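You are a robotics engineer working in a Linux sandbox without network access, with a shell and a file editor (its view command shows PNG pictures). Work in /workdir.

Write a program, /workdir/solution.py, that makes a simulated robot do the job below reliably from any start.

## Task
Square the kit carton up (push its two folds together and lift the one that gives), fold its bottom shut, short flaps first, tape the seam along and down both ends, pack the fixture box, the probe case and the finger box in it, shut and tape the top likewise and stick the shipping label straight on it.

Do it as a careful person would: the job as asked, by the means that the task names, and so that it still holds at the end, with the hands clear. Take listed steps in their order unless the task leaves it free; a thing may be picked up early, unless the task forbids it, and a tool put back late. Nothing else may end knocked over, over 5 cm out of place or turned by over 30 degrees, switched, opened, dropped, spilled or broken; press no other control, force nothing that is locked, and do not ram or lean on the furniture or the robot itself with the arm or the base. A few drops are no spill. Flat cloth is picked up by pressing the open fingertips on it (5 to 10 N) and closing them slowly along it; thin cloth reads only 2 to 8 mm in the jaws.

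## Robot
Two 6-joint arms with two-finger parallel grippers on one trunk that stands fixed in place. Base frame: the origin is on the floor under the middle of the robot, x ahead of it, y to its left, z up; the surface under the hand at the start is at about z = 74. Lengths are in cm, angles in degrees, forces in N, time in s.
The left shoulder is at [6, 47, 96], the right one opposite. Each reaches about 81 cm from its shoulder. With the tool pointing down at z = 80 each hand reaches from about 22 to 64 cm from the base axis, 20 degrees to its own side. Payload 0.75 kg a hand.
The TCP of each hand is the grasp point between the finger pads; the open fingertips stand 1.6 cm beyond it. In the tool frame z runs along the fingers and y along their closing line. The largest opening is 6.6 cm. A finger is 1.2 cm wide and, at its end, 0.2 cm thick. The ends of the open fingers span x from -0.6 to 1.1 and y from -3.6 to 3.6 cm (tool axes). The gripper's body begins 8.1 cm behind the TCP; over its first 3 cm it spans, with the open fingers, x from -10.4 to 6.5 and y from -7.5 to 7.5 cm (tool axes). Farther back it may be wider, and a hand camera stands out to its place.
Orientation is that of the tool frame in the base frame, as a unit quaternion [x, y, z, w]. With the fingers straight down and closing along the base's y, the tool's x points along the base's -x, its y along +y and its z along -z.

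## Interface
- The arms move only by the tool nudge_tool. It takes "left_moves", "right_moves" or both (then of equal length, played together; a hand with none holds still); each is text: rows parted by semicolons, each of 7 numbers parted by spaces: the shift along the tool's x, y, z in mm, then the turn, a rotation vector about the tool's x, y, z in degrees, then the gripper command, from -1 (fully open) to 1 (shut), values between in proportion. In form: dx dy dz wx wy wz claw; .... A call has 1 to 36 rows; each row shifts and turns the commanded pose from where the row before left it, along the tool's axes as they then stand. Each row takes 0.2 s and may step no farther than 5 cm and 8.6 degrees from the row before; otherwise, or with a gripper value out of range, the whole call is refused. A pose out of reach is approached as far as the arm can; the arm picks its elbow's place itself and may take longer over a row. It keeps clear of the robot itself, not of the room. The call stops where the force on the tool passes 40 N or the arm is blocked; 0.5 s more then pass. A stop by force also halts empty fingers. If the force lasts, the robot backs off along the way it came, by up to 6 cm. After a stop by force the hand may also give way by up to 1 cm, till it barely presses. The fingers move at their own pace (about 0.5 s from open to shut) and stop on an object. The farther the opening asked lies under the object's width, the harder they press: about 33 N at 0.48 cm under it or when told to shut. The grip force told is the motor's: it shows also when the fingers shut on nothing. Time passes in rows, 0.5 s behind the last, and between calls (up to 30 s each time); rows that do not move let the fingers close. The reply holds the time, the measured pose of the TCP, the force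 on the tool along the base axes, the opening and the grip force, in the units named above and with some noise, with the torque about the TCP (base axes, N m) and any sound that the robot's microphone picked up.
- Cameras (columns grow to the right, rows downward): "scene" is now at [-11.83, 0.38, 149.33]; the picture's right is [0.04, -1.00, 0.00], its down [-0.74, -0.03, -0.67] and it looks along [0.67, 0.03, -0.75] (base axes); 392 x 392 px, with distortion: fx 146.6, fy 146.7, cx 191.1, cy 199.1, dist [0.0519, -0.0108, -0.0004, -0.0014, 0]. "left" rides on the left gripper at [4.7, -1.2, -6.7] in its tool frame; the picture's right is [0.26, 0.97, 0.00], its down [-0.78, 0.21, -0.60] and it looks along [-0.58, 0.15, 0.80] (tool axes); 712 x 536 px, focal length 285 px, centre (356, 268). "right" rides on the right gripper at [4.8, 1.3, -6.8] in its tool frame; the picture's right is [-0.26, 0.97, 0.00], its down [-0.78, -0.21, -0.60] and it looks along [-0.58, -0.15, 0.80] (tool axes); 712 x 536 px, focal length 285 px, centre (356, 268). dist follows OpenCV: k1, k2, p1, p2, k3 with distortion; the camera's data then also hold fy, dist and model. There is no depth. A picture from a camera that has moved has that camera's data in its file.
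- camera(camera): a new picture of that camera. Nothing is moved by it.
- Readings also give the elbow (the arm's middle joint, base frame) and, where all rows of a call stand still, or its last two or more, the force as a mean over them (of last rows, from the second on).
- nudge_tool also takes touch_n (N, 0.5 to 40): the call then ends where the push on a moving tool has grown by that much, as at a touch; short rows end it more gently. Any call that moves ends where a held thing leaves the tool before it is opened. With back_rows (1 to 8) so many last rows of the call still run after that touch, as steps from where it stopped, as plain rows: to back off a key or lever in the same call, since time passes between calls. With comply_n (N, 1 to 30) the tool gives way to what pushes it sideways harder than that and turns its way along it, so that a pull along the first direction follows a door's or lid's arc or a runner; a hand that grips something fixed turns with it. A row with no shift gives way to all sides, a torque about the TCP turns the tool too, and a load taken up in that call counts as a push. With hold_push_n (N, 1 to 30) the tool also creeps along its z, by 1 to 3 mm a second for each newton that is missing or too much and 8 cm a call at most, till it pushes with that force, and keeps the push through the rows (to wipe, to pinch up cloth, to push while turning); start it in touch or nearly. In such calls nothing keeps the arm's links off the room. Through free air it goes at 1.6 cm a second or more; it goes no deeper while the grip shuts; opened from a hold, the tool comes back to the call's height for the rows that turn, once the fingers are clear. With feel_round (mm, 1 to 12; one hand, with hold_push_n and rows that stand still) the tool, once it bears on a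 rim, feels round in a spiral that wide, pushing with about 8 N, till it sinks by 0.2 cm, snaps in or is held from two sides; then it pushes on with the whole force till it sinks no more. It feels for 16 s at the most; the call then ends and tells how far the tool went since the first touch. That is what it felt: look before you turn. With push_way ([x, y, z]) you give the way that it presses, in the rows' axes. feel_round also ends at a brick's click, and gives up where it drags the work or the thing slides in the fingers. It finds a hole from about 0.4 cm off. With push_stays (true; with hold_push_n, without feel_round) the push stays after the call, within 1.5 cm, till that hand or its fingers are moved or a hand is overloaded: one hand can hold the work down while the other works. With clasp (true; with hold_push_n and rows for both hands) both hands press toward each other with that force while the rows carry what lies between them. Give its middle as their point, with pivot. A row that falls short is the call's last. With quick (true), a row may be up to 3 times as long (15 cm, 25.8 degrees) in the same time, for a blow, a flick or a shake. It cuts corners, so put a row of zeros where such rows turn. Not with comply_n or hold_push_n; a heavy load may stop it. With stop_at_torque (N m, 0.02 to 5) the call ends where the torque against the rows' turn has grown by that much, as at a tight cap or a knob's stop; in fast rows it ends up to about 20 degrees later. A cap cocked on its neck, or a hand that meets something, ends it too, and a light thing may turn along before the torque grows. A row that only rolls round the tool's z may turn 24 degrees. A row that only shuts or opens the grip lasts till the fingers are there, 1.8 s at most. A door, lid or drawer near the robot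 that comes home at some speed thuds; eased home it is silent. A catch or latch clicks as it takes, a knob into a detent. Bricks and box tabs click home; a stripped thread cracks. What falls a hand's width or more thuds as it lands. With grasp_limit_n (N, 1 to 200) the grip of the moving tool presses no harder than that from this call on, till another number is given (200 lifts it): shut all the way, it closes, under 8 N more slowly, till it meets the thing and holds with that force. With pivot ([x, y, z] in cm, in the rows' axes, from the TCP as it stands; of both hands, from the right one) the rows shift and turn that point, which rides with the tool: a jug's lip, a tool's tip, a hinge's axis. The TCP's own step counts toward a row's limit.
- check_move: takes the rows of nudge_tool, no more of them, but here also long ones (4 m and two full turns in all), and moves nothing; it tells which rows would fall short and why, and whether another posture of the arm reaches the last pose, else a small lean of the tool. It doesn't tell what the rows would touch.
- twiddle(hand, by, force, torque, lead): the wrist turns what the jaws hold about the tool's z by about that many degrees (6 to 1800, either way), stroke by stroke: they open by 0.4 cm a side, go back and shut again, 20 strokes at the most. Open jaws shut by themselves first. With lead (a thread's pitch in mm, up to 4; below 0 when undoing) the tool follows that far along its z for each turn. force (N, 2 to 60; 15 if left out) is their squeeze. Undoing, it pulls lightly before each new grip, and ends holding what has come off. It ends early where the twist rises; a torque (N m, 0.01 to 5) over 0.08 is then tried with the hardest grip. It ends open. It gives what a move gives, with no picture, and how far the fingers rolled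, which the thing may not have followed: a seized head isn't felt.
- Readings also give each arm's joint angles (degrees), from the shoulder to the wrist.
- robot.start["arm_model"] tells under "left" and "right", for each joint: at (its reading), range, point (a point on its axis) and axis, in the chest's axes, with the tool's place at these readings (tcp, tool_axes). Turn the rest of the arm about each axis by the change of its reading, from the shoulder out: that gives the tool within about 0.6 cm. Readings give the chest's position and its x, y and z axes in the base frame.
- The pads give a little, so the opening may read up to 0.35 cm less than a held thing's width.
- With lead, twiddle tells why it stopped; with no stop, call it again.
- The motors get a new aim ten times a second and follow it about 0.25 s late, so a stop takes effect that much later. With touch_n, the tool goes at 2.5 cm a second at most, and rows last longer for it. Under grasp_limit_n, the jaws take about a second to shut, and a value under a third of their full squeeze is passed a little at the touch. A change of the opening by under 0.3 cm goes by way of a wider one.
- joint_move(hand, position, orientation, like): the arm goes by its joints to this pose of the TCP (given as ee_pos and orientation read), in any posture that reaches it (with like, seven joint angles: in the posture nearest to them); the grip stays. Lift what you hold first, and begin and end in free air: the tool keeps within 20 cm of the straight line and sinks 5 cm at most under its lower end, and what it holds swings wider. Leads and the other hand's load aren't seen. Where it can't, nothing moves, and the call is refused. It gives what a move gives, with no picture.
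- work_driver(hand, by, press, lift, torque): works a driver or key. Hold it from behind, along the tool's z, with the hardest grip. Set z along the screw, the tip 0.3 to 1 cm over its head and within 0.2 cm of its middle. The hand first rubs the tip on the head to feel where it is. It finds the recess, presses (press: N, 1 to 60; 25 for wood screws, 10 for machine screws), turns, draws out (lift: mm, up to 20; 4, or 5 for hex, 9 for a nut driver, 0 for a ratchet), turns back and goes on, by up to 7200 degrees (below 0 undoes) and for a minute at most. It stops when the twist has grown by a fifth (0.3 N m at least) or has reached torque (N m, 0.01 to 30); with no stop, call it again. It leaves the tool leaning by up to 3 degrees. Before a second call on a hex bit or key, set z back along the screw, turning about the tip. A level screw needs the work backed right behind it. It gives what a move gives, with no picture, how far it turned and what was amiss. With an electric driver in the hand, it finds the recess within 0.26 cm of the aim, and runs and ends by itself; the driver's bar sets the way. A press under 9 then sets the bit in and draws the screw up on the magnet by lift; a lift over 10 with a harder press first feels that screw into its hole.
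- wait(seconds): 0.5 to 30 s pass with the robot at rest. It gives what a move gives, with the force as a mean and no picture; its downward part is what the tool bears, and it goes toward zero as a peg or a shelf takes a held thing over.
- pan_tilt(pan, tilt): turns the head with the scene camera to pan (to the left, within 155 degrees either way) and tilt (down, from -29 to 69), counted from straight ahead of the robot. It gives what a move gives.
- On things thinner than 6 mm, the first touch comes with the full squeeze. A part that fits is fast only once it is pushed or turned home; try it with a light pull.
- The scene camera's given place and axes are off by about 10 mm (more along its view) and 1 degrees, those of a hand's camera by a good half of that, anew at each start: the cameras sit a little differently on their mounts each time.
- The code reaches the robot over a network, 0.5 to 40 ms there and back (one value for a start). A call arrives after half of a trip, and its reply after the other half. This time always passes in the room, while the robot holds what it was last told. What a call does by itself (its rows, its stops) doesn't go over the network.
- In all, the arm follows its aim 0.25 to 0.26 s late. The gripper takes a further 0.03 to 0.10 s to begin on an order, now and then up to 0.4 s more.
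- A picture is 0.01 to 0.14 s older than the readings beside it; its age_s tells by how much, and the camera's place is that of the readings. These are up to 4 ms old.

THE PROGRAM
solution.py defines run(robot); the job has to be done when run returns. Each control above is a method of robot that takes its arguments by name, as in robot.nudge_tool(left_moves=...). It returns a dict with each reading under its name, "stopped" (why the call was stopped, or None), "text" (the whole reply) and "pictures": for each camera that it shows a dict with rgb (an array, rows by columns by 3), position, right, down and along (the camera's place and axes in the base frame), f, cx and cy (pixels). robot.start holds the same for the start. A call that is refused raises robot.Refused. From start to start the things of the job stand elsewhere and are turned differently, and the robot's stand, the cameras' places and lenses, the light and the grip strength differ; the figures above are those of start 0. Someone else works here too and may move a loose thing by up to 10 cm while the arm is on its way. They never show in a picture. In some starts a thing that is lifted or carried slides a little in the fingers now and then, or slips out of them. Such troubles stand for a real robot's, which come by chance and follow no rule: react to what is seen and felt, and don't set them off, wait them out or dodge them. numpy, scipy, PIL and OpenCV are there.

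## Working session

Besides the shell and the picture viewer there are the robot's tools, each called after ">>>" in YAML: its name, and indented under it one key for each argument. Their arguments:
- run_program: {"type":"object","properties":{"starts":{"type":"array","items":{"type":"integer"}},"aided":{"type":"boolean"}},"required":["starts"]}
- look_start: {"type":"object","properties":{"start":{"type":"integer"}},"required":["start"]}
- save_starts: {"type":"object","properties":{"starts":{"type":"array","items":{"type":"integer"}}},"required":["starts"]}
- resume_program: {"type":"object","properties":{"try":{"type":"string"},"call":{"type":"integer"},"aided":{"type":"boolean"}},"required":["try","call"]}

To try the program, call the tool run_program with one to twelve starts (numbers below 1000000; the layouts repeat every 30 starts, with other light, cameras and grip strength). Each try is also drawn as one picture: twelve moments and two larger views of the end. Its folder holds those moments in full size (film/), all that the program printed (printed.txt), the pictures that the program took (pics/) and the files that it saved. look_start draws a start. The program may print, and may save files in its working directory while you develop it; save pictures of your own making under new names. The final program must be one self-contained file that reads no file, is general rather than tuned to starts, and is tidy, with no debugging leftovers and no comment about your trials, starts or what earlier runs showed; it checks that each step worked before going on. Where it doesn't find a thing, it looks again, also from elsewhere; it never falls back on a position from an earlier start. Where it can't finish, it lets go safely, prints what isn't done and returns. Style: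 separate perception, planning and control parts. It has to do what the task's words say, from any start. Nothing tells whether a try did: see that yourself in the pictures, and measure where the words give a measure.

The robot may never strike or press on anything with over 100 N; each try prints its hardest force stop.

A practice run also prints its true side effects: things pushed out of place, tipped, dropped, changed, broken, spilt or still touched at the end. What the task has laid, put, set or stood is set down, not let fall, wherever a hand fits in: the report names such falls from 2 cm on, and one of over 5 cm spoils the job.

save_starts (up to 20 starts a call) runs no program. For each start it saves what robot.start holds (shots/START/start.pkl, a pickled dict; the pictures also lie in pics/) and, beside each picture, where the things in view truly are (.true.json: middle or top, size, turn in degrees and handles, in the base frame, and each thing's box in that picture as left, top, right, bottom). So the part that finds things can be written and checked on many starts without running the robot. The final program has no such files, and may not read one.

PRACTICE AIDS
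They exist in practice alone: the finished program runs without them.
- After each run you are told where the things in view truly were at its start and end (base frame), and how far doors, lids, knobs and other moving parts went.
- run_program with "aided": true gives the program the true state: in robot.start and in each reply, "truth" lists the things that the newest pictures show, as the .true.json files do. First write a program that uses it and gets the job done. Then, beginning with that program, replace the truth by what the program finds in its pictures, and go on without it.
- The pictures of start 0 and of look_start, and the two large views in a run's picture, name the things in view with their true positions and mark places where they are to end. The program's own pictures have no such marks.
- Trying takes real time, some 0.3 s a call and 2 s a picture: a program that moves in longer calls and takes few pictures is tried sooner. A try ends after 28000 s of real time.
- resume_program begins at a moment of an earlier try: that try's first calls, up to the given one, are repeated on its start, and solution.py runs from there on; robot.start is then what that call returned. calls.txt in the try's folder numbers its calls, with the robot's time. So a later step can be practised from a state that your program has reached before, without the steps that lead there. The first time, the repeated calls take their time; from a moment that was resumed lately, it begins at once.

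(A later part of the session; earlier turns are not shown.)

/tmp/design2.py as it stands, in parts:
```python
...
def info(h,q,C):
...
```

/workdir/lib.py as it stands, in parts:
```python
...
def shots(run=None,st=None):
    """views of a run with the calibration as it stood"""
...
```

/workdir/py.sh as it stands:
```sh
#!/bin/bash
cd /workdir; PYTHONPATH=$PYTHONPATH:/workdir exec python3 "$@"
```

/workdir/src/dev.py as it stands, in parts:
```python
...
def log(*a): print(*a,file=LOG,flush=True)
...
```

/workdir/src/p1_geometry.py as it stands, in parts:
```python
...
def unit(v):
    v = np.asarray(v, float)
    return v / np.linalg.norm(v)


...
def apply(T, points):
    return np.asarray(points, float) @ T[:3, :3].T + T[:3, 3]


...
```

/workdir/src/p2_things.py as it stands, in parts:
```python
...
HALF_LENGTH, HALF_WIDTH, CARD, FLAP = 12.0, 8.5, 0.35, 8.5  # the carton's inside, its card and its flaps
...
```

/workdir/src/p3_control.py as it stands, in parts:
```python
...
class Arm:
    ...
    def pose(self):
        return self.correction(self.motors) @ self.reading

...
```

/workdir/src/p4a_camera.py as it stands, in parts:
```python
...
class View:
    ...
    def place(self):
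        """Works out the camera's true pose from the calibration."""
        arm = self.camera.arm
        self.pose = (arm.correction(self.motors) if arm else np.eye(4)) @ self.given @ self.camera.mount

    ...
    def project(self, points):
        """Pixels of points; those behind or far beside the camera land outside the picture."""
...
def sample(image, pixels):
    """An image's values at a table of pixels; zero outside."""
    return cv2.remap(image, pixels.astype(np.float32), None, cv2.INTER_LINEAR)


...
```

```bash
cd /workdir; cat src/p8_job.py; cat lib.py; cat src/dev.py
```

```text
# ======================================================================================
# Planning: the job
# ======================================================================================

HOME = np.array([35.0, -18, 117, 0, 71, 0])  # clear of the work and of the head's view
SURVEY = {  # postures well above the table that tell the joints' offsets apart
    "left": [[52, 52, 40, 34, 90, 110], [64, 0, 116, -46, 30, 48], [74, 34, 58, -28, 106, -38], [44, 32, 76, -20, 82, -94],
             [38, 52, 46, 42, 70, -84], [14, -30, 154, 62, 46, -138], [-10, 2, 110, 52, 76, -116]],
    "right": [[20, -24, 144, 72, 24, -42], [-6, 32, 90, 46, 88, -118], [-18, -14, 152, 54, 66, -154], [64, 26, 90, -22, 88, -34],
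              [60, -12, 124, -48, 26, 30], [60, 48, 48, -40, 84, 62], [42, 42, 46, 30, 108, 74]]}
TRIES_PER_STEP = 5
SAFE_HEIGHT = 30.0  # over the table, and over the carton however it stands


class Job:
    """The steps of the job. Each looks first, checks its result, and can be begun again after a failure."""

    def __init__(self, robot):
        self.m = Motion(robot)
        self.sight = Sight(self.m)
        self.carton = None
        self.held = None  # a hand that holds a thing, the jaws' width on it, and a way to put it down
        self.places = {}  # where things lay when they were picked up

    def steps(self):
        def shut(end, place):
            return [(f"fold the {end}'s short flaps", self.shut_short_flaps), (f"shut and tape the {end}", self.seal),
                    ("set the carton straight", lambda: self.set_at(place, 1.5))]
        return [("find the carton", self.survey), ("square the carton up", self.square),
                ("stand it bottom up", lambda: self.turn_to(BOTTOM_UP)), *shut("bottom", on_table(43, -6)),
                ("turn it over", lambda: self.turn_to(UPRIGHT)), ("spread its flaps", self.open_top),
                *[(f"pack the {berth.box.name}", lambda berth=berth: self.pack(berth)) for berth in BERTHS],
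                *shut("top", LABELLING_PLACE), ("stick the label on", self.stick_label), ("rub the label down", self.smooth_label),
                ("withdraw the hands", self.go_home)]

    # Looking

    def go_home(self, hands=HANDS):
        for name in hands:
            self.m.set_opening(self.m.arms[name], OPEN_WIDTH)
        self.m.travel(SAFE_HEIGHT, **{name: self.m.arms[name].forward(HOME) for name in hands})

    def locate_carton(self, hands=HANDS, others=()):
        """Looks at the carton from the sides; it should be as last known, or else like one of the others. Gives the views."""
        m = self.m
        for dip in (72, 62, 80):
            middle, paths = shifted(self.carton.place, self.carton.middle * Z)[:3, 3], {}
            for arm in (m.arms[name] for name in hands):
                m.set_opening(arm, OPEN_WIDTH)
                paths[arm.name] = self.sight.viewpoint(arm, middle, pointing(heading_of(middle - arm.shoulder) - 10 * arm.side, dip), 40)
            m.travel(SAFE_HEIGHT, **paths)
            views = [self.sight.view(name) for name in hands]
            carton, share = fit_carton(views, [self.carton, *others])
            if share > 0.7:
                self.carton = carton
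                return views
            self.go_home(hands)
            carton, share = fit_carton([self.sight.view("scene")], [self.carton, *others], 14)
            self.carton = carton if share > 0.7 else self.carton
        raise Failure("the carton doesn't look as it should")

    def confirm_carton(self):
        """Makes sure, with the hands about to touch it, that the carton hasn't been moved."""
        seen, share = fit_carton([self.sight.view("scene")], [self.carton], 14)
        if share > 0.7 and distance(seen.place, self.carton.place)[0] > 2:
            self.carton = seen
            raise Failure("the carton has been moved")

    def confirm(self, arm, thing, pose):
        """Makes sure, with the hand about to take it, that a thing hasn't been moved."""
        seen, score = search(self.sight.view(arm.name), thing, pose, [2.5, 2.5, 0, 0, 0, 10])
        if score < SEEN / 2 or not agree(thing, seen, pose, 1):
            raise Failure(f"the {thing.name} has been moved")

    def look_inside(self, hand, box, level):
        """The pose of a box that lies in the carton, as that hand sees it or else the other, or None."""
        middle = apply(self.carton.place, [0, 0, level])
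        for name in sorted(HANDS, key=lambda name: name != hand):
            arm = self.m.arms[name]
            self.go_home([other for other in HANDS if other != name])
            self.m.set_opening(arm, OPEN_WIDTH)
            axes = pointing(heading_of(middle - arm.shoulder), 100)
            self.m.travel(RIM + 6, **{name: self.sight.viewpoint(arm, middle, axes, 38 - level)})
            pose, score = find_inside(self.sight.view(name), box, self.carton, level)
            if name != hand:
                self.go_home([name])
            if score > SEEN:
                return pose
        return None

    def surroundings(self, things):
        """The blocks that the robot's deck and those of the things that the head sees take up."""
        view = self.sight.view("scene")
        found = [(thing, *find_thing(view, thing, [45, 0, thing.height], (24, 52), self.carton.spares)) for thing in things]
        return [DECK] + [(pose @ frame(middle), halves) for thing, pose, score in found if score > SEEN
                         for middle, halves in thing.blocks]

    def lookouts(self, arm):
        """Views of a hand's side of the table: from the head, and then from the hand as it sweeps over it."""
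        self.go_home([arm.name])
        yield self.sight.view("scene")
        for x, y in ((42, 30), (54, 24), (54, 42), (34, 42), (34, 18), (54, 8)):
            target = np.array([x, arm.side * y, TABLE])
            self.m.travel(SAFE_HEIGHT, **{arm.name: self.sight.viewpoint(arm, target, pointing(heading_of(target - arm.shoulder), 80), 40)})
            yield self.sight.view(arm.name)

    def approach(self, arm, thing, axes_for, away):
        """Finds a thing outside the carton and looks at it from near by until two looks agree. Gives its pose."""
        for view in self.lookouts(arm):
            pose, score = find_thing(view, thing, [43, 26 * arm.side, thing.height], (21, 30), self.carton.spares)
            for _ in range(3 if score > SEEN else 0):
                self.m.travel(RIM + 6, **{arm.name: self.sight.viewpoint(arm, pose[:3, 3], axes_for(pose), away)})
                seen, score = find_thing(self.sight.view(arm.name), thing, pose[:3, 3], (11, 11), self.carton.spares)
                if score > SEEN / 2 and agree(thing, seen, pose, 1.5):
                    return seen
                if score < SEEN:
                    break
                pose = seen
        raise Failure(f"the {thing.name} isn't to be found")

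    # Steps

    def survey(self):
        """Finds the flat carton, and calibrates arms and cameras on it."""
        m = self.m
        for arm in m.arms.values():
            m.jump(arm, arm.angles)
        m.move(m.left.swing_to(HOME), m.right.swing_to(HOME))
        for pan, tilt in ((0, 56), (15, 48), (-15, 48), (0, 48)):
            views = [self.sight.view("scene")]
            flat = find_flat_carton(views[0])
            if flat:
                break
            m.call("pan_tilt", pan=pan, tilt=tilt)
        else:
            raise Failure("no flat carton is to be seen")
        for arm in m.arms.values():
            for posture in SURVEY[arm.name]:
                m.go(arm, arm.swing_to(np.array(posture, float)), rest=2)
                views.append(self.sight.view(arm.name))
            m.go(arm, arm.swing_to(HOME))
        carton, shares = calibrate(views + [self.sight.view("scene")], flat)
        for arm in m.arms.values():
            m.jump(arm, arm.angles)
        if len(shares) < 12 or min(shares[0], shares[-1], np.percentile(shares, 15)) < 0.6:
            raise Failure("the views of the flat carton don't agree")
        self.carton = carton

    def square(self):
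        if self.carton.shear < 76:
            square_up(self.m, self.carton, self.confirm_carton)
            self.carton = lock_square(self.m)
            self.locate_carton(others=self.carton.variants())
        if self.carton.shear < 76:
            raise Failure("the carton hasn't stayed square")

    def turn_to(self, turns):
        while self.carton.turns < turns:
            before = self.carton
            self.carton = carry(self.m, before, TURNING_PLACES[before.turns + 1], 1, self.confirm_carton)
            self.locate_carton(others=[before])
            if self.carton.turns == before.turns:
                raise Failure("the carton hasn't turned")

    def set_at(self, place, within):
        """Carries the carton to a place, unless it stands within so many cm, and four times as many degrees, of it."""
        if max(np.divide(distance(self.carton.place, place), (1, 4))) > within:
            self.carton = carry(self.m, self.carton, place, 0, self.confirm_carton)
            self.locate_carton()

    def open_top(self):
        self.set_at(PACKING_PLACE, 3)
        self.carton = spread_flaps(self.m, self.carton, self.confirm_carton)
        self.locate_carton()
        if max(self.carton.upper[:2]) > -7:
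            raise Failure("the long flaps haven't stayed apart")

    def shut_short_flaps(self):
        self.set_at(TURNING_PLACES[self.carton.turns], 4)
        self.carton = fold_short_flaps(self.m, self.carton, self.confirm_carton)
        self.locate_carton()

    def take_gun(self):
        """Picks the gun up. Gives the hand's pose on it, as the other hand sees it."""
        m = self.m
        found = self.approach(m.right, GUN, lambda pose: pose[:3, :3] @ pointing(0, 90), 32)
        gun = grasp_gun(m, found, self.carton, lambda: self.confirm(m.right, GUN_HANDLE, found))
        place = self.places.setdefault(GUN, gun)
        self.hold(m.right, lambda: return_gun(m, place, self.carton))
        raise_gun(m, gun, self.carton)
        held, score = search(self.sight.view("left"), HELD_GUN, m.right.pose @ inv(GUN_GRIP) @ frame(GUN_HOLD), [1.2, 0, 1, 0, 30, 0])
        if score < SEEN:
            raise Failure("the tape gun isn't seen in the hand")
        return frame(GUN_HOLD) @ inv(held) @ m.right.pose

    def seal(self):
        """Folds the upper long flaps and tapes the seam."""
        m = self.m
        self.set_at(TAPING_PLACE, 2)
        self.carton = fold_long_flaps(m, self.carton, self.confirm_carton)
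        self.locate_carton(["right"])
        lay_tape(m, self.carton, self.take_gun())
        self.put_down()
        del self.places[GUN]
        end = apply(self.carton.place, [0, -HALF_LENGTH, self.carton.lid - 2])
        m.travel(SAFE_HEIGHT, right=self.sight.viewpoint(m.right, end, pointing(115, 58), 24))
        views = [self.sight.view("right")] + self.locate_carton(others=[self.carton.folded(53, 92)])
        if min(tape_shows(views, self.carton)) < 0.7:
            raise Failure("the tape doesn't cover the seam and both ends")

    def pack(self, berth):
        """Sets a box in its berth, be it from the table or from where it has come to lie in the carton."""
        def grasp_at(pose):
            return box_grasp(arm, berth, pose, self.carton, obstacles)
        m, arm, box, rank = self.m, self.m.arms[berth.hand], berth.box, BERTHS.index(berth)
        self.set_at(PACKING_PLACE, 3)
        self.go_home()
        obstacles = self.surroundings([LABEL, GUN] + [later.box for later in BERTHS[rank + 1:]])
        obstacles += [(self.carton.place @ filled.rest, filled.box.size / 2) for filled in BERTHS[:rank]]
        pose = self.look_inside(arm.name, box, berth.level) if box in self.places else None
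        if pose is None:
            pose = self.approach(arm, box, lambda pose: grasp_at(pose)[:3, :3], 24)
        grasp = grasp_at(pose)
        if clearance(grasp, self.carton) < -0.6:
            drag_box(m, berth, pose, self.carton, obstacles)
            raise Failure(f"the {box.name} lay too near a wall, and had to be drawn away first")
        level = pick_box(m, berth, grasp, lambda: self.confirm(arm, box, pose))
        self.places.setdefault(box, pose)
        self.hold(arm, lambda: set_box_down(m, berth, grasp))
        if not level:
            set_box_down(m, berth, tipping_pose(arm, berth, self.places[box], self.carton, obstacles))
            self.held = None
            raise Failure(f"the {box.name} lay on its side, and had to be tipped over first")
        set_box_down(m, berth, berth.hand_pose(self.carton, grasp, pose), self.confirm_carton)
        self.held = None
        self.locate_carton()
        packed = self.look_inside(arm.name, box, berth.level)
        if packed is None or not berth.has(inv(self.carton.place) @ packed):
            raise Failure(f"the {box.name} doesn't lie in its place")

    def stick_label(self):
        m = self.m
        if LABEL not in self.places or self.label_on_carton() is None:
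            self.set_at(LABELLING_PLACE, 3)
            label = self.approach(m.left, LABEL, lambda pose: pose[:3, :3] @ pointing(0, 90), 24)
            pinch_label(m, label)
            self.places[LABEL] = label
            self.hold(m.left, lambda: lay_label(m, self.carton))
            peel_label(m, label)
            self.put_down()
            if self.label_on_carton() is None:
                raise Failure("the label isn't on the carton")

    def label_on_carton(self):
        """The label's pose on the carton's top, or None."""
        views = self.locate_carton()
        middle = apply(self.carton.place, [0, 0, self.carton.lid])
        pose, score = max((find_thing(view, LABEL, middle, (9, 9)) for view in views), key=lambda found: found[1])
        return pose if score > SEEN else None

    def smooth_label(self):
        label = self.label_on_carton()
        if label is None:
            raise Failure("the label isn't on the carton")
        rub_label(self.m, self.carton, label)

    # Holding things, and failures

    def hold(self, arm, way_down):
        self.held = arm, arm.width, way_down

    def put_down(self):
        """Puts down what a hand holds, unless it has slipped out."""
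        arm, width, way_down = self.held
        if abs(arm.width - width) < 0.8:
            way_down()
        arm.unload()
        self.held = None

    def let_go(self):
        """Frees the hands from whatever they touch or hold."""
        m = self.m
        for _ in range(3):
            try:
                for arm in m.arms.values():
                    if not self.held or arm is not self.held[0]:
                        m.grip(arm, OPEN_WIDTH)
                m.back_off(SAFE_HEIGHT + 12 * (m.right.load[0] > 0))
                if self.held:
                    self.put_down()
                return
            except Failure as failure:
                print(f"Withdrawing the hands: {failure}.")
< truncated lines 294-339 >
...n;return views(r,pickle.load(open(r+'/start.pkl','rb')),cal)
def grid(im,hx,hy,k):
    im=im[::-1].copy()
    for x in range(-int(hx),int(hx)+1):
        c=int(round((x+hx)*k));im[::4,c]=(0,255,255) if x%5==0 else (0,110,110)
        if x%5==0: cv2.putText(im,str(x),(c+2,12),0,.45,(255,255,0),1)
    for y in range(-int(hy),int(hy)+1):
        r=int(round((hy-y)*k));im[r,::4]=(0,255,255) if y%5==0 else (0,110,110)
        if y%5==0: cv2.putText(im,str(y),(2,r-2),0,.45,(255,255,0),1)
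    return im
def save(im,name='a'): cv2.imwrite('/workdir/v/%s.png'%name,np.ascontiguousarray(im[...,::-1]))
def gamma(im,g=.7): return (255*(im/255.)**g).astype(np.uint8)
def u8(c): return np.clip(140*np.maximum(c,0)**.8,0,255).astype(np.uint8)
def truth(n):
    D={}
    for f in glob.glob('/workdir/shots/%d/pics/*.true.json'%n):
        d=json.load(open(f));D.update({t['name']:t for t in (d if isinstance(d,list) else d['things'])})
    return D
def draw(v,blocks=(),rays=None,k=1.,tag='',crop=None,size=None,gaps=None):
    """picture with blocks and rays; crop=(centre point, half px)"""
    im=u8(v.colour);o=np.zeros(2)
    if crop is not None:
        c=v.project(crop[0]);h=crop[1];k=size/2/h;o=c-h
        im=cv2.warpAffine(im,np.array([[k,0,-k*o[0]+(k-1)/2],[0,k,-k*o[1]+(k-1)/2]]),(size,size),flags=cv2.INTER_LINEAR)
    else: im=cv2.resize(im,None,fx=k,fy=k,interpolation=cv2.INTER_AREA if k<1 else cv2.INTER_LINEAR)
    px=lambda p:((p-o+.5)*k-.5)
    for T,h in blocks:
        for a,b in zip(SIDE_A,SIDE_B):
            P=v.project(apply(T,((a+b)+np.linspace(-1,1,8)[:,None]*np.cross(a,b))*h));P=P[P[:,0]!=-1000]
            if len(P)>1: cv2.polylines(im,[np.clip(px(P)*16,-1e6,1e6).astype(np.int32)],False,(0,230,0),1,cv2.LINE_AA,4)
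    if rays is not None and len(rays):
        for i,p in enumerate(px(v.project(apply(v.pose,rays*20)))):
            cv2.circle(im,tuple(int(t) for t in p.round()),1,(255,0,0) if gaps is None or abs(gaps[i])>1.5 else (0,80,255),-1)
    if v.camera.arm and v.pose[2,1]>0: im=im[::-1,::-1].copy()
    cv2.putText(im,str(tag),(3,14),0,.5,(255,255,0),1);return im
def sheet(ims,cols,name='a'):
    h,w=max(i.shape[0] for i in ims),max(i.shape[1] for i in ims)
    ims=[cv2.copyMakeBorder(i,0,h-i.shape[0],0,w-i.shape[1],0) for i in ims];ims+=[0*ims[0]]*(-len(ims)%cols)
    save(np.vstack([np.hstack(ims[i:i+cols]) for i in range(0,len(ims),cols)]),name)

def shots(run=None,st=None):
    """views of a run with the calibration as it stood"""
    run=run or last();st=st or start(int(run.split('start')[-1])%30);o=[]
    for p in pickle.load(open(run+'/pics.pkl','rb')):
        c=Camera.__new__(Camera);c.arm=Arm(p['cam'],st) if p['cam'] in HANDS else None
        c.grey,c.mount=p['cal'][:2]
        if c.arm: c.arm.offset,c.arm.lean=p['cal'][2:];c.arm.motors=p['motors'][p['cam']]
        pic=dict(p['pic']);pic['rgb']=cv2.imdecode(pic['rgb'],1)
        v=View(pic,c);v.info=p;v.n=p['n'];v.rgb=pic['rgb'];v.T={t['name']:t for t in p['truth']};v.carton=p['carton'] and Carton(**p['carton']);o.append(v)
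    return o

import pickle,base64,sys,time,zlib,traceback
np.set_printoptions(precision=2, suppress=True, linewidth=200)
LOG=open('log.txt','w')
def log(*a): print(*a,file=LOG,flush=True)
VERBOSE=set();SPLIT=set();SHOOT=();STOP=None;TRIES=9
class Spy:
    def __init__(s,robot): s.robot=robot;s.start=robot.start;s.n=0;s.truth=robot.start.get('truth',[]);s.Refused=robot.Refused;s.pics=[];s.job=None;s.t=0
    def __getattr__(s,name):
        def f(**a):
            r=getattr(s.robot,name)(**a);s.n+=1;s.truth=r.get('truth',s.truth);s.t=r.get('t',s.t);s.gf=r.get('right_grasp_force',0) or getattr(s,'gf',0);m=s.job.m
            if name=='camera':
                p=dict(r['pictures'][a['camera']]);p['rgb']=cv2.imencode('.jpg',p['rgb'],[1,97,cv2.IMWRITE_JPEG_SAMPLING_FACTOR,cv2.IMWRITE_JPEG_SAMPLING_FACTOR_444])[1]
                c=s.job.sight.cameras[a['camera']]
                s.pics.append(dict(n=s.n,cam=a['camera'],pic=p,truth=s.truth,pose={h:x.pose for h,x in m.arms.items()},motors={h:x.motors for h,x in m.arms.items()},carton=s.job.carton and s.job.carton.__dict__,cal=(c.grey,c.mount,c.arm and c.arm.offset,c.arm and c.arm.lean),by=[f.name for f in traceback.extract_stack()][-5:-3]))
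            for l in r['text'].split('\n'):
                k=l.split(':')[0]
                if l and not (k.startswith(('left_','right_','chest','head','truth','taken','stops so')) or k=='t' or 'joints allow' in k): log('   #%d !'%s.n,l[:170])
            return r
        return f
    def T(s,name):
        for t in s.truth:
            if t['name']==name: return t
    def angles(s):
        o=[]
        for t in sorted(s.truth,key=lambda t:t['name']):
            if 'now' in t and t['name'][:3]=='kit' and (abs(t['now'])>.5) and t['name'][11:] not in ('back wall','right wall'): o.append('%s=%.0f'%(''.join(w[0] for w in t['name'].split()[2:] if w!='flap'),t['now']))
        f,b=s.T('kit carton'),s.T('kit carton back wall')
        if f and b: o.append('%s'%((np.array(f['centre'])+b['centre'])/2).round(1))
        return ' '.join(o)
def show(m,tag='',hands=HANDS):
    o='#%d %s'%(m.robot.n,tag)
    for h in hands:
        a=m.arms[h];P=a.pose
        o+=' %s p%s e%s %.0fd F%s w%.1f'%(h[0],P[:3,3].round(1),a.off_goal(a.contact).round(1),distance(P,a.goal)[1],a.force.round().astype(int),a.width)
    log('    ',' '.join(o.split()),'|',m.robot.angles())
ARM_MODEL={'left': {'at': [35.4, 6.08, 0.0, 98.85, 0.0, 76.32, 35.24], 'range': [[-175.0, 175.0], [-104.0, 70.0], [0.0, 0.0], [2.0, 178.0], [-175.0, 175.0], [-105.0, 126.0], [-175.0, 175.0]], 'point': [[6.0, 47.0, -4.8], [6.0, 47.0, 0.0], [6.0, 47.0, 0.0], [13.42, 41.73, 29.2], [29.17, 30.53, 24.05], [37.05, 24.94, 21.47], [36.86, 25.07, 11.0]], 'axis': [[0.0, 0.0, -1.0], [0.5793, 0.8151, 0.0], [0.0, 0.0, 0.0], [0.5793, 0.8151, 0.0], [-0.7876, 0.5597, 0.2577], [0.5793, 0.8151, -0.0001], [0.0178, -0.0126, 0.9998]], 'slides': [False, False, False, False, False, False, False], 'tcp': [36.7, 25.19, 1.5], 'tool_axes': [[-0.9999, 0.0019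, 0.0171], [0.0021, 0.9999, 0.0125], [-0.017, 0.0126, -0.9998]]}, 'right': {'at': [53.34, 23.82, 0.0, 73.41, 0.01, 84.13, 53.1], 'range': [[-175.0, 175.0], [-104.0, 70.0], [0.0, 0.0], [2.0, 178.0], [-175.0, 175.0], [-105.0, 126.0], [-175.0, 175.0]], 'point': [[6.0, -47.0, -4.81], [6.0, -47.0, 0.0], [6.0, -47.0, 0.0], [16.49, -32.91, 25.04], [28.33, -16.99, 22.52], [34.25, -9.03, 21.26], [34.1, -9.23, 10.79]], 'axis': [[0.0, 0.0, 1.0], [-0.8022, 0.597, 0.0], [0.0, 0.0, 0.0], [-0.8022, 0.597, 0.0], [0.5923, 0.7959, -0.1259], [-0.8022, 0.597, 0.0002], [-0.0144, -0.019, -0.9997]], 'slides': [False, False, False, False, False, False, False], 'tcp': [33.97, -9.41, 1.29], 'tool_axes': [[-0.9999, -0.0034, 0.0137], [-0.0036, 0.9998, -0.019], [-0.0136, -0.019, -0.9997]]}}
def hand_points(width=6.6):
    P=[]
    for s in (-1,1):
        for z,x0,x1,t in ((1.6,-.6,.6,.2),(-1,-1.5,1.4,.9),(-3.5,-2.4,2.1,1.6),(-6,-3.3,2.8,2.3),(-8,-3,3,2.3)):
            P+=[[x,s*(width/2+y),z] for x in (x0,x1) for y in (0,t)]
    box=lambda xs,ys,zs:[[x,y,z] for x in xs for y in ys for z in zs]
    P+=box((-3,3),(-7.5,-3.7,0,3.7,7.5),(-11,-8))+box((-10.4,-6),(-2.2,2.2),(-13.5,-9))+box((4,6.5),(-1.5,1.5),(-9.5,-7))+box((-3,3),(-3,3),(-14,-17,-20,-23))
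    return np.array(P,float)
def arm_points(a,q,width=6.6):
    T,p,_=a.chain(q);L=np.array([p[i]+(p[j]-p[i])*s for i,j in ((1,2),(2,4)) for s in np.linspace(0,1,11)])
    Hp=hand_points(width)
    if a.load[0]>3: Hp=np.r_[Hp,apply(inv(GUN_GRIP),[[x,y,z] for x,y in ((15,-6),(15,-3),(11,-6),(7,-5.5),(3,-4.6),(8.7,1),(3.3,6.2),(-2,1)) for z in (-2.9,2.9)]+[[x,y,z] for x in (-15.3,-12,-9,-6) for y in (-2.7,-.6) for z in (-1.5,1.5)])]
    return np.r_[apply(T,Hp),L],np.r_[np.zeros(len(Hp)),np.full(len(L),3.5)]
def audit(m,trace):
    """trace: list of (qL,wL,qR,wR) per row"""
    o=[];tr=trace
    for k,a in enumerate((m.left,m.right)):
        Q=np.array([t[2*k] for t in tr])
        if abs(Q-Q[0]).max()<1e-6: continue
        mg=[a.margin(q) for q in Q];i=int(np.argmin(mg));st=abs(np.diff(Q,axis=0)).max()
        if mg[i]<4 or st>25: o.append('%s margin %.0f at %s step %.0f'%(a.name,mg[i],Q[i].round(),st))
        z=min((arm_points(a,t[2*k],t[2*k+1])[0][20*2:20*2+52,2]).min() for t in tr)
        if z<75: o.append('%s body z %.1f'%(a.name,z))
    dm=99
    for t in tr:
        (P,r),(Q,s)=arm_points(m.left,t[0],t[1]),arm_points(m.right,t[2],t[3]);dm=min(dm,(np.linalg.norm(P[:,None]-Q,axis=2)-r[:,None]-s).min())
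    if dm<2.5: o.append('arms %.1f apart'%dm)
    if o: log('   AUDIT #%d'%(m.robot.n+1),'; '.join(o))
_row=Arm.row
def _rowspy(a,goal,push):
    if not hasattr(a,'tr') or not a.tr: a.tr=[a.goal_angles]
    r=_row(a,goal,push);a.tr.append(a.goal_angles);return r
Arm.row=_rowspy
_call=Motion.call
def _callspy(m,control,**k):
    if control=='nudge_tool':
        T=[getattr(a,'tr',None) or [a.goal_angles] for a in (m.left,m.right)];w=[(1-a.claw)*3.3 for a in (m.left,m.right)]
        audit(m,[(T[0][min(i,len(T[0])-1)],w[0],T[1][min(i,len(T[1])-1)],w[1]) for i in range(max(map(len,T)))])
        m.left.tr=m.right.tr=None
    return _call(m,control,**k)
Motion.call=_callspy

def wrapfn(name,after):
    f=globals()[name]
    def g(*a,**k):
        r=f(*a,**k);after(r,*a);return r
    globals()[name]=g
def cs(c): return ' '.join(('(%.1f %.1f) %.1f t%d sh%.0f %s %s'%(*c.place[:2,3],heading_of(c.place[:3,0]),c.turns,c.shear,np.round(c.bottom).astype(int),np.round(c.top).astype(int))).split())
SPY=[]
wrapfn('fit_carton',lambda r,V,G,*_:log('  #%d fit'%SPY[0].n,len(V),'%.2f'%r[1],*((cs(r[0]),'|',SPY[0].angles()) if V[0].camera.arm else ('scene',(inv(G[0].place)@r[0].place)[:2,3]))))
wrapfn('calibrate',lambda r,V,f:log('  cal',cs(r[0]),np.array(r[1]),'|',SPY[0].angles(),*[c.arm.offset for c in dict.fromkeys(v.camera for v in V) if c.arm]))
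def _s(r,v,th,*a):
    if 'surroundings' in [f.name for f in traceback.extract_stack()] and r[1]>SEEN: return
    if 'find_inside' in [f.name for f in traceback.extract_stack()] or (len(a)<3 and 'find_thing' in [f.name for f in traceback.extract_stack()]): return
    if th is HELD_GUN: log('  held',(inv(a[0])@r[0])[:3,3],turn_of((inv(a[0])@r[0])[:3,:3]))
    t=SPY[0].T(th.name.replace('tape gun','red tape gun'))
    log('  #%d see'%SPY[0].n,th.name,'hand' if v.camera.arm else 'scene','%.2f'%r[1],r[0][:3,3].round(1),'%.0f t%.0f'%(heading_of(r[0][:3,0]),np.degrees(np.arccos(min(1,r[0][2,2])))),'|',t and (t['centre'],t['yaw'],t['tilt']))
wrapfn('search',_s)
wrapfn('find_inside',lambda r,v,b,c,l:log('  inside',b.name,'%.2f'%r[1],(inv(c.place)@r[0])[:3,3].round(1),'%.0f'%heading_of((inv(c.place)@r[0])[:3,0]),'| true',trueinside(b,c)))
def trueinside(b,c):
    S=SPY[0];t,f,k=S.T(b.name),S.T('kit carton'),S.T('kit carton back wall')
    if t and f and k: return apply(inv(on_table(*((np.array(f['centre'])+k['centre'])/2)[:2],f['yaw']+90)),t['centre']).round(1),t['yaw']-f['yaw']-90,t['tilt']
wrapfn('tape_shows',lambda r,*a:log('  tape',np.array(r)))
_move=Motion.move
def _movespy(m,left=None,right=None,**k):
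    try: _move(m,left,right,**k)
    finally:
        st=[f.name for f in traceback.extract_stack()][:-1];st=[n for n in st if n not in('go','play','grip','_movespy','_playspy')]
        if 'gun' in VERBOSE and right is not None and m.right.load[0]: log('     #%d'%m.robot.n,gunline(m))
        elif st[-1] in VERBOSE: show(m,st[-1],[h for h,p in zip(HANDS,(left,right)) if p is not None])
Motion.move=_movespy
_play=Motion.play
def _playspy(m,*stages,**k):
    if traceback.extract_stack()[-2].name not in SPLIT: return _play(m,*stages,**k)
    for s in stages:
        _play(m,s,**k)
        for c in SHOOT: m.picture(c)
Motion.play=_playspy
def state(job,k,spy):
    return pickle.dumps(dict(n=spy.n,k=k,arms={h:{a:b for a,b in x.__dict__.items() if a!='tr'} for h,x in job.m.arms.items()},cams={h:{a:b for a,b in c.__dict__.items() if a!='arm'} for h,c in job.sight.cameras.items()},job={a:(b.__dict__ if a=='carton' and b else b) for a,b in job.__dict__.items() if a not in('m','sight','held','places')}))
_init=Job.__init__;_steps=Job.steps;_run=run
class Done(BaseException): pass
def _jobinit(job,spy):
    spy.job=job;job.first=0
    if not STATE: return _init(job,spy)
    st=pickle.loads(base64.b64decode(STATE));spy.n=st['n'];real=spy.start;spy.start=dict(real,arm_model=ARM_MODEL,pictures={});_init(job,spy)
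    for h,a in job.m.arms.items(): a.__dict__.update(st['arms'][h]);a.read(real)
    for h,d in st['cams'].items(): c=job.sight.cameras[h]=Camera.__new__(Camera);c.__dict__.update(d,arm=job.m.arms.get(h))
    job.__dict__.update({a:b for a,b in st['job'].items() if a=='carton'});job.carton=Carton(**st['job']['carton']);job.first=st['k']
def _stepsspy(job):
    spy=job.m.robot
    def w(k,name,f):
        def g():
            if STOP is not None and k>=STOP: open('ck_%d.pkl'%k,'wb').write(state(job,k,spy));log('END before',k,'call',spy.n);raise Done
            if k not in seen: open('ck_%d.pkl'%k,'wb').write(state(job,k,spy))
            seen.add(k);job.k=k;log('STEP',k,name,'call',spy.n,'t=%.0f'%spy.t)
            try: f()
            except Failure as e:
                log('FAIL',e);show(job.m);fails.append(1)
                if len(fails)>=TRIES: raise Done
                raise
        return g
    seen=set();fails=[]
    return [(n,w(k,n,f)) for k,(n,f) in enumerate(_steps(job))][job.first:]
Job.__init__=_jobinit;Job.steps=_stepsspy
def run(robot):
    spy=Spy(robot);SPY[:]=[spy]
    try: _run(spy)
    except Done: pass
    finally: log('calls',spy.n,'t',spy.t,'cpu %.0f'%time.process_time());pickle.dump(spy.pics,open('pics.pkl','wb'))
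def est_force(a):
    """force at the contact point, from the servo's deflection"""
    q=a.angles;aimq=a.inverse(a.lean@a.sent,a.goal_angles-a.offset);tau=np.radians(aimq-a.motors-a.lead(q,np.zeros(3)))*STIFFNESS
    T,p,ax=a.chain(q);J=np.cross(ax,apply(T,a.contact)-p)/100;W=1/np.radians(FRICTION)/STIFFNESS
    return np.linalg.lstsq(J*W[:,None],tau*W,rcond=None)[0]
def gunline(m):
    S=m.robot;t,f,b=S.T('red tape gun'),S.T('kit carton'),S.T('kit carton back wall');a=m.right;c=S.job.carton
    o='F%s w%.2f'%((c.place[:3,:3].T@est_force(a)).round(1),a.width)
    if GRIP:
        G=inv(c.place)@a.pose@inv(GRIP[0]);o+=' nom%s t%.0f'%((apply(G,ROLLER)-c.lid*Z).round(1),heading_of(-G[1:3,0]))
    if t and f and b:
        mid=(np.array(f['centre'])+b['centre'])/2;P=inv(on_table(*mid[:2],heading_of(c.place[:3,0])));C=apply(P,t['centre']);v=apply(P,t['handles'][0])-C
        tl=heading_of(v[1:])+np.degrees(np.arctan2(1.65,9.25));o+=' true%s t%.0f sw%.0f'%((C+gun_axes(tl)@ROLLER-c.lid*Z-2*v[0]*X*.76).round(1),tl,np.degrees(np.arcsin(v[0]/9.4)))
    return o
GRIP=[];_lay=lay_tape
def lay_tape(m,c,g):
    GRIP[:]=[g];job=m.robot.job;open('ck_t.pkl','wb').write(state(job,job.k,m.robot));log('  CK t call',m.robot.n,'grip %.1f'%m.robot.gf)
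    if 'gun' in VERBOSE: m.picture('scene')
    _lay(m,c,g)
```

```bash
cd /workdir; cat src/p4a_camera.py
```

```text
# ======================================================================================
# Perception: cameras, colours and outlines
# ======================================================================================

MOST_POSES = 350000  # that a search tries at once


class Camera:
    """What is learnt about a camera: its true place on its mount and the colour that it gives the grey table."""

    def __init__(self, picture, arm=None):
        self.arm, self.mount, self.grey = arm, np.eye(4), np.ones(3)
        view = View(picture, self)
        self.seat = inv(arm.reading) @ view.given if arm else None  # its pose in the tool frame
        table = view.unrolled(on_table(46, 0), 16, 44, 1).reshape(-1, 3)
        tint = np.log((table[:, 0] + 1) / (table[:, 2] + 1))
        self.grey = np.median(table[(tint > -0.4) & (tint < 0.16) & (table.mean(1) > 64)], axis=0)


class View:
    """A picture together with the camera that took it."""

    def __init__(self, picture, camera):
        self.camera = camera
        self.colour = ((np.asarray(picture["rgb"]) + 4.0) / camera.grey).astype(np.float32)
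        self.K = np.array([[picture["f"], 0, picture["cx"]], [0, picture.get("fy", picture["f"]), picture["cy"]],
                           [0, 0, 1]])
        self.lens = np.array(picture.get("dist", np.zeros(5)), float)
        axes = np.array([picture["right"], picture["down"], picture["along"]]).T
        self.given = frame(picture["position"], Rotation.from_matrix(axes).as_matrix())
        self.motors = camera.arm and camera.arm.motors
        self.place()

    def place(self):
        """Works out the camera's true pose from the calibration."""
        arm = self.camera.arm
        self.pose = (arm.correction(self.motors) if arm else np.eye(4)) @ self.given @ self.camera.mount

    def pixels_per_cm(self, pose):
        return self.K[0, 0] / np.linalg.norm(pose[:3, 3] - self.pose[:3, 3])

    def rays(self, pixels):
        """Unit directions, in the camera's axes."""
        flat = cv2.undistortPoints(np.asarray(pixels, float).reshape(-1, 1, 2), self.K, self.lens)[:, 0]
        rays = np.c_[flat, np.ones(len(flat))]
        return rays / np.linalg.norm(rays, axis=1, keepdims=True)

    def looks_past(self, x, rays):
        """Whether rays pass that x before they meet the table."""
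        eye, rays = self.pose[:3, 3], rays @ self.pose[:3, :3].T
        return rays[:, 0] * (eye[2] - TABLE) > -rays[:, 2] * (x - eye[0])

    def project(self, points):
        """Pixels of points; those behind or far beside the camera land outside the picture."""
        local = apply(inv(self.pose), points)
        ahead = local[..., 2] > 0.4 * np.linalg.norm(local[..., :2], axis=-1)
        x, y = np.moveaxis(local[..., :2] / np.where(ahead, local[..., 2], np.inf)[..., None], -1, 0)
        (k1, k2, p1, p2, k3), r2 = self.lens, x * x + y * y
        swell = 1 + r2 * (k1 + r2 * (k2 + r2 * k3))
        bent = np.stack([x * swell + 2 * p1 * x * y + p2 * (r2 + 2 * x * x),
                         y * swell + 2 * p2 * x * y + p1 * (r2 + 2 * y * y)], -1)
        return np.where(ahead[..., None], bent * np.diag(self.K)[:2] + self.K[:2, 2], -1000.0)

    def unrolled(self, plane, half_x, half_y, per_cm):
        """The picture as it lies on the xy plane of a pose; columns run along x and rows along y."""
        xs, ys = np.meshgrid(*[np.arange(-round(h * per_cm), round(h * per_cm) + 1) / per_cm for h in (half_x, half_y)])
        return sample(self.colour, self.project(apply(plane, np.stack([xs, ys, 0 * xs], -1))))


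def sample(image, pixels):
    """An image's values at a table of pixels; zero outside."""
    return cv2.remap(image, pixels.astype(np.float32), None, cv2.INTER_LINEAR)


def paint(colour, name):
    """Where an image, balanced on the table's grey, shows a colour."""
    red, green, blue = np.moveaxis(np.log(cv2.GaussianBlur(colour, (0, 0), 0.7) + 1e-3), -1, 0)
    warm, yellow, value = red - green, green - blue, np.exp(np.maximum(np.maximum(red, green), blue))
    amber = (warm > 0.27) & (yellow > 0.55)
    if name == "white":
        around = np.where(value < 0.5, 1, value)[::6, ::6]
        around = cv2.medianBlur((100 * around.clip(0, 2.5)).astype(np.uint8), 2 * (len(value) ** 2 // 20000) + 1) / 100
        return (value > 1.1 * cv2.resize(around, value.shape[::-1])) & (abs(warm + yellow) < 0.3)
    return {"card": (warm + yellow > 0.3) & (yellow > 0.15) & (warm > 0.08) & (warm < 0.42) & ~amber & (value > 0.15),
            "amber": amber & (warm < 0.6) & (value > 0.15),
            "red": (warm > 0.5) & (yellow < 0.35) & (value > 0.2),
            "orange": np.select([value > 1.25, value > 0.7], [(warm > 0.34) | (warm > np.maximum(0.12, yellow - 0.06)), warm > 0.34],
                                (warm > 0.5) & (value > 0.3)) & (yellow > 0.1),
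            "blue": (warm + yellow < -0.4) & (value > 0.2),
            "black": (value < 0.42) & (abs(warm + yellow) < 0.25)}[name]


def morph(mask, operation, size):
    return cv2.morphologyEx(mask.astype(np.uint8), operation, cv2.getStructuringElement(cv2.MORPH_ELLIPSE, (size, size)))


def outline_gaps(blocks, view, rays):
    """By how many pixels rays pass outside the outline of the blocks."""
    poses, halves = map(np.array, zip(*blocks))
    poses = inv(view.pose) @ poses
    eye = -np.einsum("nji,nj->ni", poses[:, :3, :3], poses[:, :3, 3])
    bounding = (eye @ SIDE_A.T > halves @ abs(SIDE_A).T) != (eye @ SIDE_B.T > halves @ abs(SIDE_B).T)
    normals = np.cross((SIDE_A + SIDE_B) * halves[:, None] - eye[:, None], np.cross(SIDE_A, SIDE_B))
    normals *= np.sign((normals * (SIDE_A + SIDE_B)).sum(-1, keepdims=True)) / np.linalg.norm(normals, axis=-1, keepdims=True)
    gaps = np.einsum("nij,nej->nei", poses[:, :3, :3], normals) @ rays.T
    return view.K[0, 0] * np.where(bounding[..., None], gaps, -1).max(1).min(0)


def outline_rays(view, mask, blocks, leeway):
    """Rays to the rim of those patches of a warm colour that lie within some pixels of the blocks.

    Stretches where the robot or the picture's border cuts a patch off are left out.
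    """
    grain = 2 * round(view.K[0, 0] / 100) + 1
    count, labels = cv2.connectedComponents(morph(mask, cv2.MORPH_OPEN, 3))
    rows, columns = np.nonzero(labels[::2, ::2])
    if not len(rows):
        return np.zeros((0, 3))
    chosen = slice(None, None, len(rows) // 3000 + 1)
    near = outline_gaps(blocks, view, view.rays(2 * np.c_[columns, rows][chosen])) < leeway
    owners = labels[::2, ::2][rows, columns][chosen]
    sizes, shares = np.bincount(labels.ravel()), np.bincount(owners, near, count) / (np.bincount(owners, None, count) + 0.5)
    patch = morph(((shares > 0.6) & (sizes > 0.03 * sizes[shares > 0.6].sum()))[labels], cv2.MORPH_CLOSE, grain)
    rims = cv2.findContours(patch, cv2.RETR_EXTERNAL, cv2.CHAIN_APPROX_NONE)[0]
    hidden = np.pad(morph(paint(view.colour, "black"), cv2.MORPH_OPEN, grain)[1:-1, 1:-1], 1, constant_values=1)
    hidden = morph(hidden, cv2.MORPH_DILATE, grain + 4)
    points = np.array([p for rim in rims for p in rim[::grain // 2 + 1, 0] if not hidden[p[1], p[0]]])
    if len(points) < 8:
        return np.zeros((0, 3))
    soft = cv2.GaussianBlur(patch.astype(np.float32), (0, 0), 2)
    outward = -np.stack([cv2.Sobel(soft, -1, *way)[points[:, 1], points[:, 0]] for way in ((1, 0), (0, 1))], -1)
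    outward /= np.linalg.norm(outward, axis=1, keepdims=True) + 1e-9
    steps = np.arange(-2.5, 3.01, 0.5)
    warmth = sample(view.colour[..., 0] - view.colour[..., 2], points[:, None] + steps[:, None] * outward[:, None])
    fall = np.maximum(warmth[:, :-1] - warmth[:, 1:], 1e-6) ** 2
    return view.rays(points + outward * (fall @ (steps[1:] - 0.25) / fall.sum(1))[:, None])


def fit(gaps, spreads, first=None, scales=(20, 8, 3, 1)):
    """The numbers, near zero by their spreads, that close the gaps (in pixels); gaps that won't close are ignored."""
    numbers, spreads = np.zeros(len(spreads)) if first is None else first, np.asarray(spreads, float)
    for scale in scales:
        def errors(x):
            gap = gaps(x) / scale
            return np.r_[0.3 * np.sign(gap) * np.sqrt(np.log1p(gap * gap)), x / spreads]
        numbers = least_squares(errors, numbers, x_scale=spreads, ftol=2e-3, max_nfev=15).x
    return numbers


def likeness(view, thing, poses, blur, coloured):
    """How well the picture shows the thing, with that share of it in its colour, in each of the poses: from 0 to 1."""
    def pixels(points):
        return view.project(np.einsum("nij,kj->nki", poses[:, :3, :3], points) + poses[:, None, :3, 3])
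    tint = np.ones(len(poses))
    for colour, spots in thing.spots.items():
        mask = cv2.GaussianBlur(paint(view.colour, colour).astype(np.float32), (0, 0), blur)
        shares = np.concatenate([sample(mask, part).mean(1) for part in np.array_split(pixels(spots), len(poses) // 30000 + 1)])
        tint *= np.minimum(1, shares / coloured)
    likely = np.argsort(-tint)[:12000]
    scores, poses = np.zeros(len(poses)), poses[likely]
    eye = np.einsum("nji,nj->ni", poses[:, :3, :3], view.pose[:3, 3] - poses[:, :3, 3])
    facing = (np.einsum("nek,efk->nef", eye[:, None] - thing.edges[:, 0], thing.edges[:, 2:]) > 0).any(-1)
    first, last = pixels(thing.edges[:, 0])[:, :, None], pixels(thing.edges[:, 1])[:, :, None]
    length = np.linalg.norm(last - first, axis=-1, keepdims=True) + 1e-6
    points = first + np.linspace(0, 1, 6)[:, None] * (last - first)
    across = blur * (last - first) @ [[0, 1], [-1, 0]] / length
    image = np.log(cv2.GaussianBlur(view.colour, (0, 0), 0.6 * blur) + 0.25)
    inner, outer = (sample(image, (points + side * across).reshape(len(poses), -1, 2)) for side in (-1, 1))
    change = (inner - outer) * (inner * outer != 0)
    change = np.linalg.norm(change.reshape(len(poses), -1, 3, 2, 3).mean(3), axis=-1)
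    weights = facing * np.linalg.norm(thing.edges[:, 1] - thing.edges[:, 0], axis=1)
    scores[likely] = tint[likely] * ((change / (change + 0.12)).mean(2) * weights).sum(1) / weights.sum(1)
    return scores


def search(view, thing, guess, spans, allowed=None, coloured=0.5):
    """The pose that fits best within the spans (a shift and a turn) of the guess, in its axes, and its likeness."""
    spans, step = np.array(spans, float), min(0.7, max(spans[:3]) / 6)
    sizes = np.repeat([1, 110 / thing.size[0]], 3)
    while np.prod(2 * np.ceil(spans / (step * sizes)) + 1) > MOST_POSES:
        step *= 1.1
    for _ in range(4):
        counts = np.ceil(spans / (step * sizes))
        grid = np.stack(np.meshgrid(*[np.linspace(-s, s, int(2 * n + 1)) for s, n in zip(spans, counts)]), -1).reshape(-1, 6)
        poses = np.tile(guess, (len(grid), 1, 1))
        poses[:, :3, 3] += grid[:, :3] @ guess[:3, :3].T
        poses[:, :3, :3] = guess[:3, :3] @ Rotation.from_rotvec(grid[:, 3:], degrees=True).as_matrix()
        poses = poses if allowed is None else poses[allowed(poses[:, :3, 3])]
        if not len(poses):
            return guess, 0.0
        scores = likeness(view, thing, poses, max(1.0, 0.6 * step * view.pixels_per_cm(guess)), coloured)
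        guess, spans, step = poses[scores.argmax()], np.minimum(spans, 2 * step * sizes), step / 2.2
    return guess, scores.max()
```

```bash
cd /workdir; sed -n 290,320p src/p8_job.py; cat > t1.py <<'E'
from lib import *
import sys
def groups(run):
    V=shots(run);o=[]
    for i,v in enumerate(V):
        if v.info['by'][-1]=='seal' or 'seal' in v.info['by'] and v.info['by'][-1]!='locate_carton': pass
    return V
for run in sorted(glob.glob('runs/081_*'))+sorted(glob.glob('runs/074_*')):
    V=shots(run)
    idx=[i for i,v in enumerate(V) if v.info['by'][-1]=='seal']
    print(run,[(V[i].n) for i in idx])
    for i in idx:
        g=V[i:i+3];c=V[i+3].carton
        end,lid=HALF_LENGTH+CARD,c.lid
        for nm,(first,last,normal) in zip('RSL',(((-end, lid - 1), (-end, lid - 3), -Y), ((1 - end, lid), (end - 1, lid), Z),((end, lid - 1), (end, lid - 3), Y))):
            points = apply(c.place, [[[x, y, z] for x in (-1, 1, -5.5, 5.5)] for y, z in np.linspace(first, last, 12)])
            for k,view in enumerate(g):
                e=view.pose[:3,3]-points[0,0]
                f=unit(e)@c.place[:3,:3]@normal
                if f>0 and nm!='S':
                    col=np.log(sample(cv2.GaussianBlur(view.colour,(0,0),1),view.project(points))+.02)
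                    t,s=np.median(col[:,:2].reshape(-1,3),0),np.median(col[:,2:].reshape(-1,3),0)
                    print('  ',V[i].n,nm,k,'face %.2f'%f,'tape rg %.2f gb %.2f v %.2f'%(t[0]-t[1],t[1]-t[2],t[0]),'card rg %.2f gb %.2f v %.2f'%(s[0]-s[1],s[1]-s[2],s[0]))
E
./py.sh t1.py
```

```text
                    self.put_down()
                return
            except Failure as failure:
                print(f"Withdrawing the hands: {failure}.")

    def attempt(self, name, step):
        """Does a step; after a failure it looks at the carton anew and begins again. Tells whether it succeeded."""
        for count in range(TRIES_PER_STEP):
            try:
                if count and self.carton:
                    self.locate_carton(others=self.carton.variants())
                step()
                return True
            except Failure as failure:
                print(f"Trying to {name}: {failure}.")
                self.let_go()
        return False


def run(robot):
    job = Job(robot)
    steps = job.steps()
    for done, (name, step) in enumerate(steps):
        if not job.attempt(name, step):
            print("Not done: " + "; ".join(name for name, _ in steps[done:]) + ".")
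            return
    print("The carton is packed, taped and labelled.")
runs/081_start1 [202, 650]
   202 R 0 face 0.68 tape rg 0.38 gb 0.45 v -0.60 card rg 0.24 gb 0.32 v -0.70
   202 L 1 face 0.31 tape rg 0.43 gb 0.84 v -0.50 card rg 0.24 gb 0.32 v -0.51
   650 R 0 face 0.71 tape rg 0.36 gb 0.41 v -0.54 card rg 0.23 gb 0.31 v -0.61
   650 L 1 face 0.33 tape rg 0.39 gb 0.57 v -0.65 card rg 0.23 gb 0.33 v -0.71
runs/081_start14 [197, 554]
   197 R 0 face 0.68 tape rg 0.39 gb 0.46 v -0.48 card rg 0.25 gb 0.35 v -0.59
   197 L 1 face 0.31 tape rg 0.39 gb 0.54 v -0.50 card rg 0.22 gb 0.35 v -0.53
   554 R 0 face 0.70 tape rg 0.37 gb 0.43 v -0.46 card rg 0.24 gb 0.35 v -0.52
   554 L 1 face 0.34 tape rg 0.34 gb 0.41 v -0.45 card rg 0.23 gb 0.34 v -0.55
runs/081_start25 [200, 546, 633, 732, 835, 926]
   200 R 0 face 0.67 tape rg 0.38 gb 0.45 v -0.57 card rg 0.26 gb 0.33 v -0.66
   200 L 1 face 0.32 tape rg 0.38 gb 0.42 v -0.72 card rg 0.26 gb 0.33 v -0.80
   546 R 0 face 0.70 tape rg 0.37 gb 0.43 v -0.54 card rg 0.24 gb 0.33 v -0.61
   546 L 1 face 0.35 tape rg 0.30 gb 0.30 v -0.55 card rg 0.23 gb 0.33 v -0.71
   633 R 0 face 0.71 tape rg 0.38 gb 0.42 v -0.51 card rg 0.25 gb 0.34 v -0.59
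   633 L 1 face 0.35 tape rg 0.30 gb 0.30 v -0.56 card rg 0.24 gb 0.34 v -0.71
   732 R 0 face 0.70 tape rg 0.37 gb 0.41 v -0.48 card rg 0.25 gb 0.34 v -0.55
   732 L 1 face 0.34 tape rg 0.31 gb 0.29 v -0.53 card rg 0.24 gb 0.35 v -0.69
   835 R 0 face 0.71 tape rg 0.38 gb 0.41 v -0.56 card rg 0.25 gb 0.34 v -0.64
   835 L 1 face 0.33 tape rg 0.30 gb 0.28 v -0.55 card rg 0.23 gb 0.35 v -0.70Traceback (most recent call last):
  File "/workdir/t1.py", line 13, in <module>
    g=V[i:i+3];c=V[i+3].carton
                 ~^^^^^
IndexError: list index out of range
```

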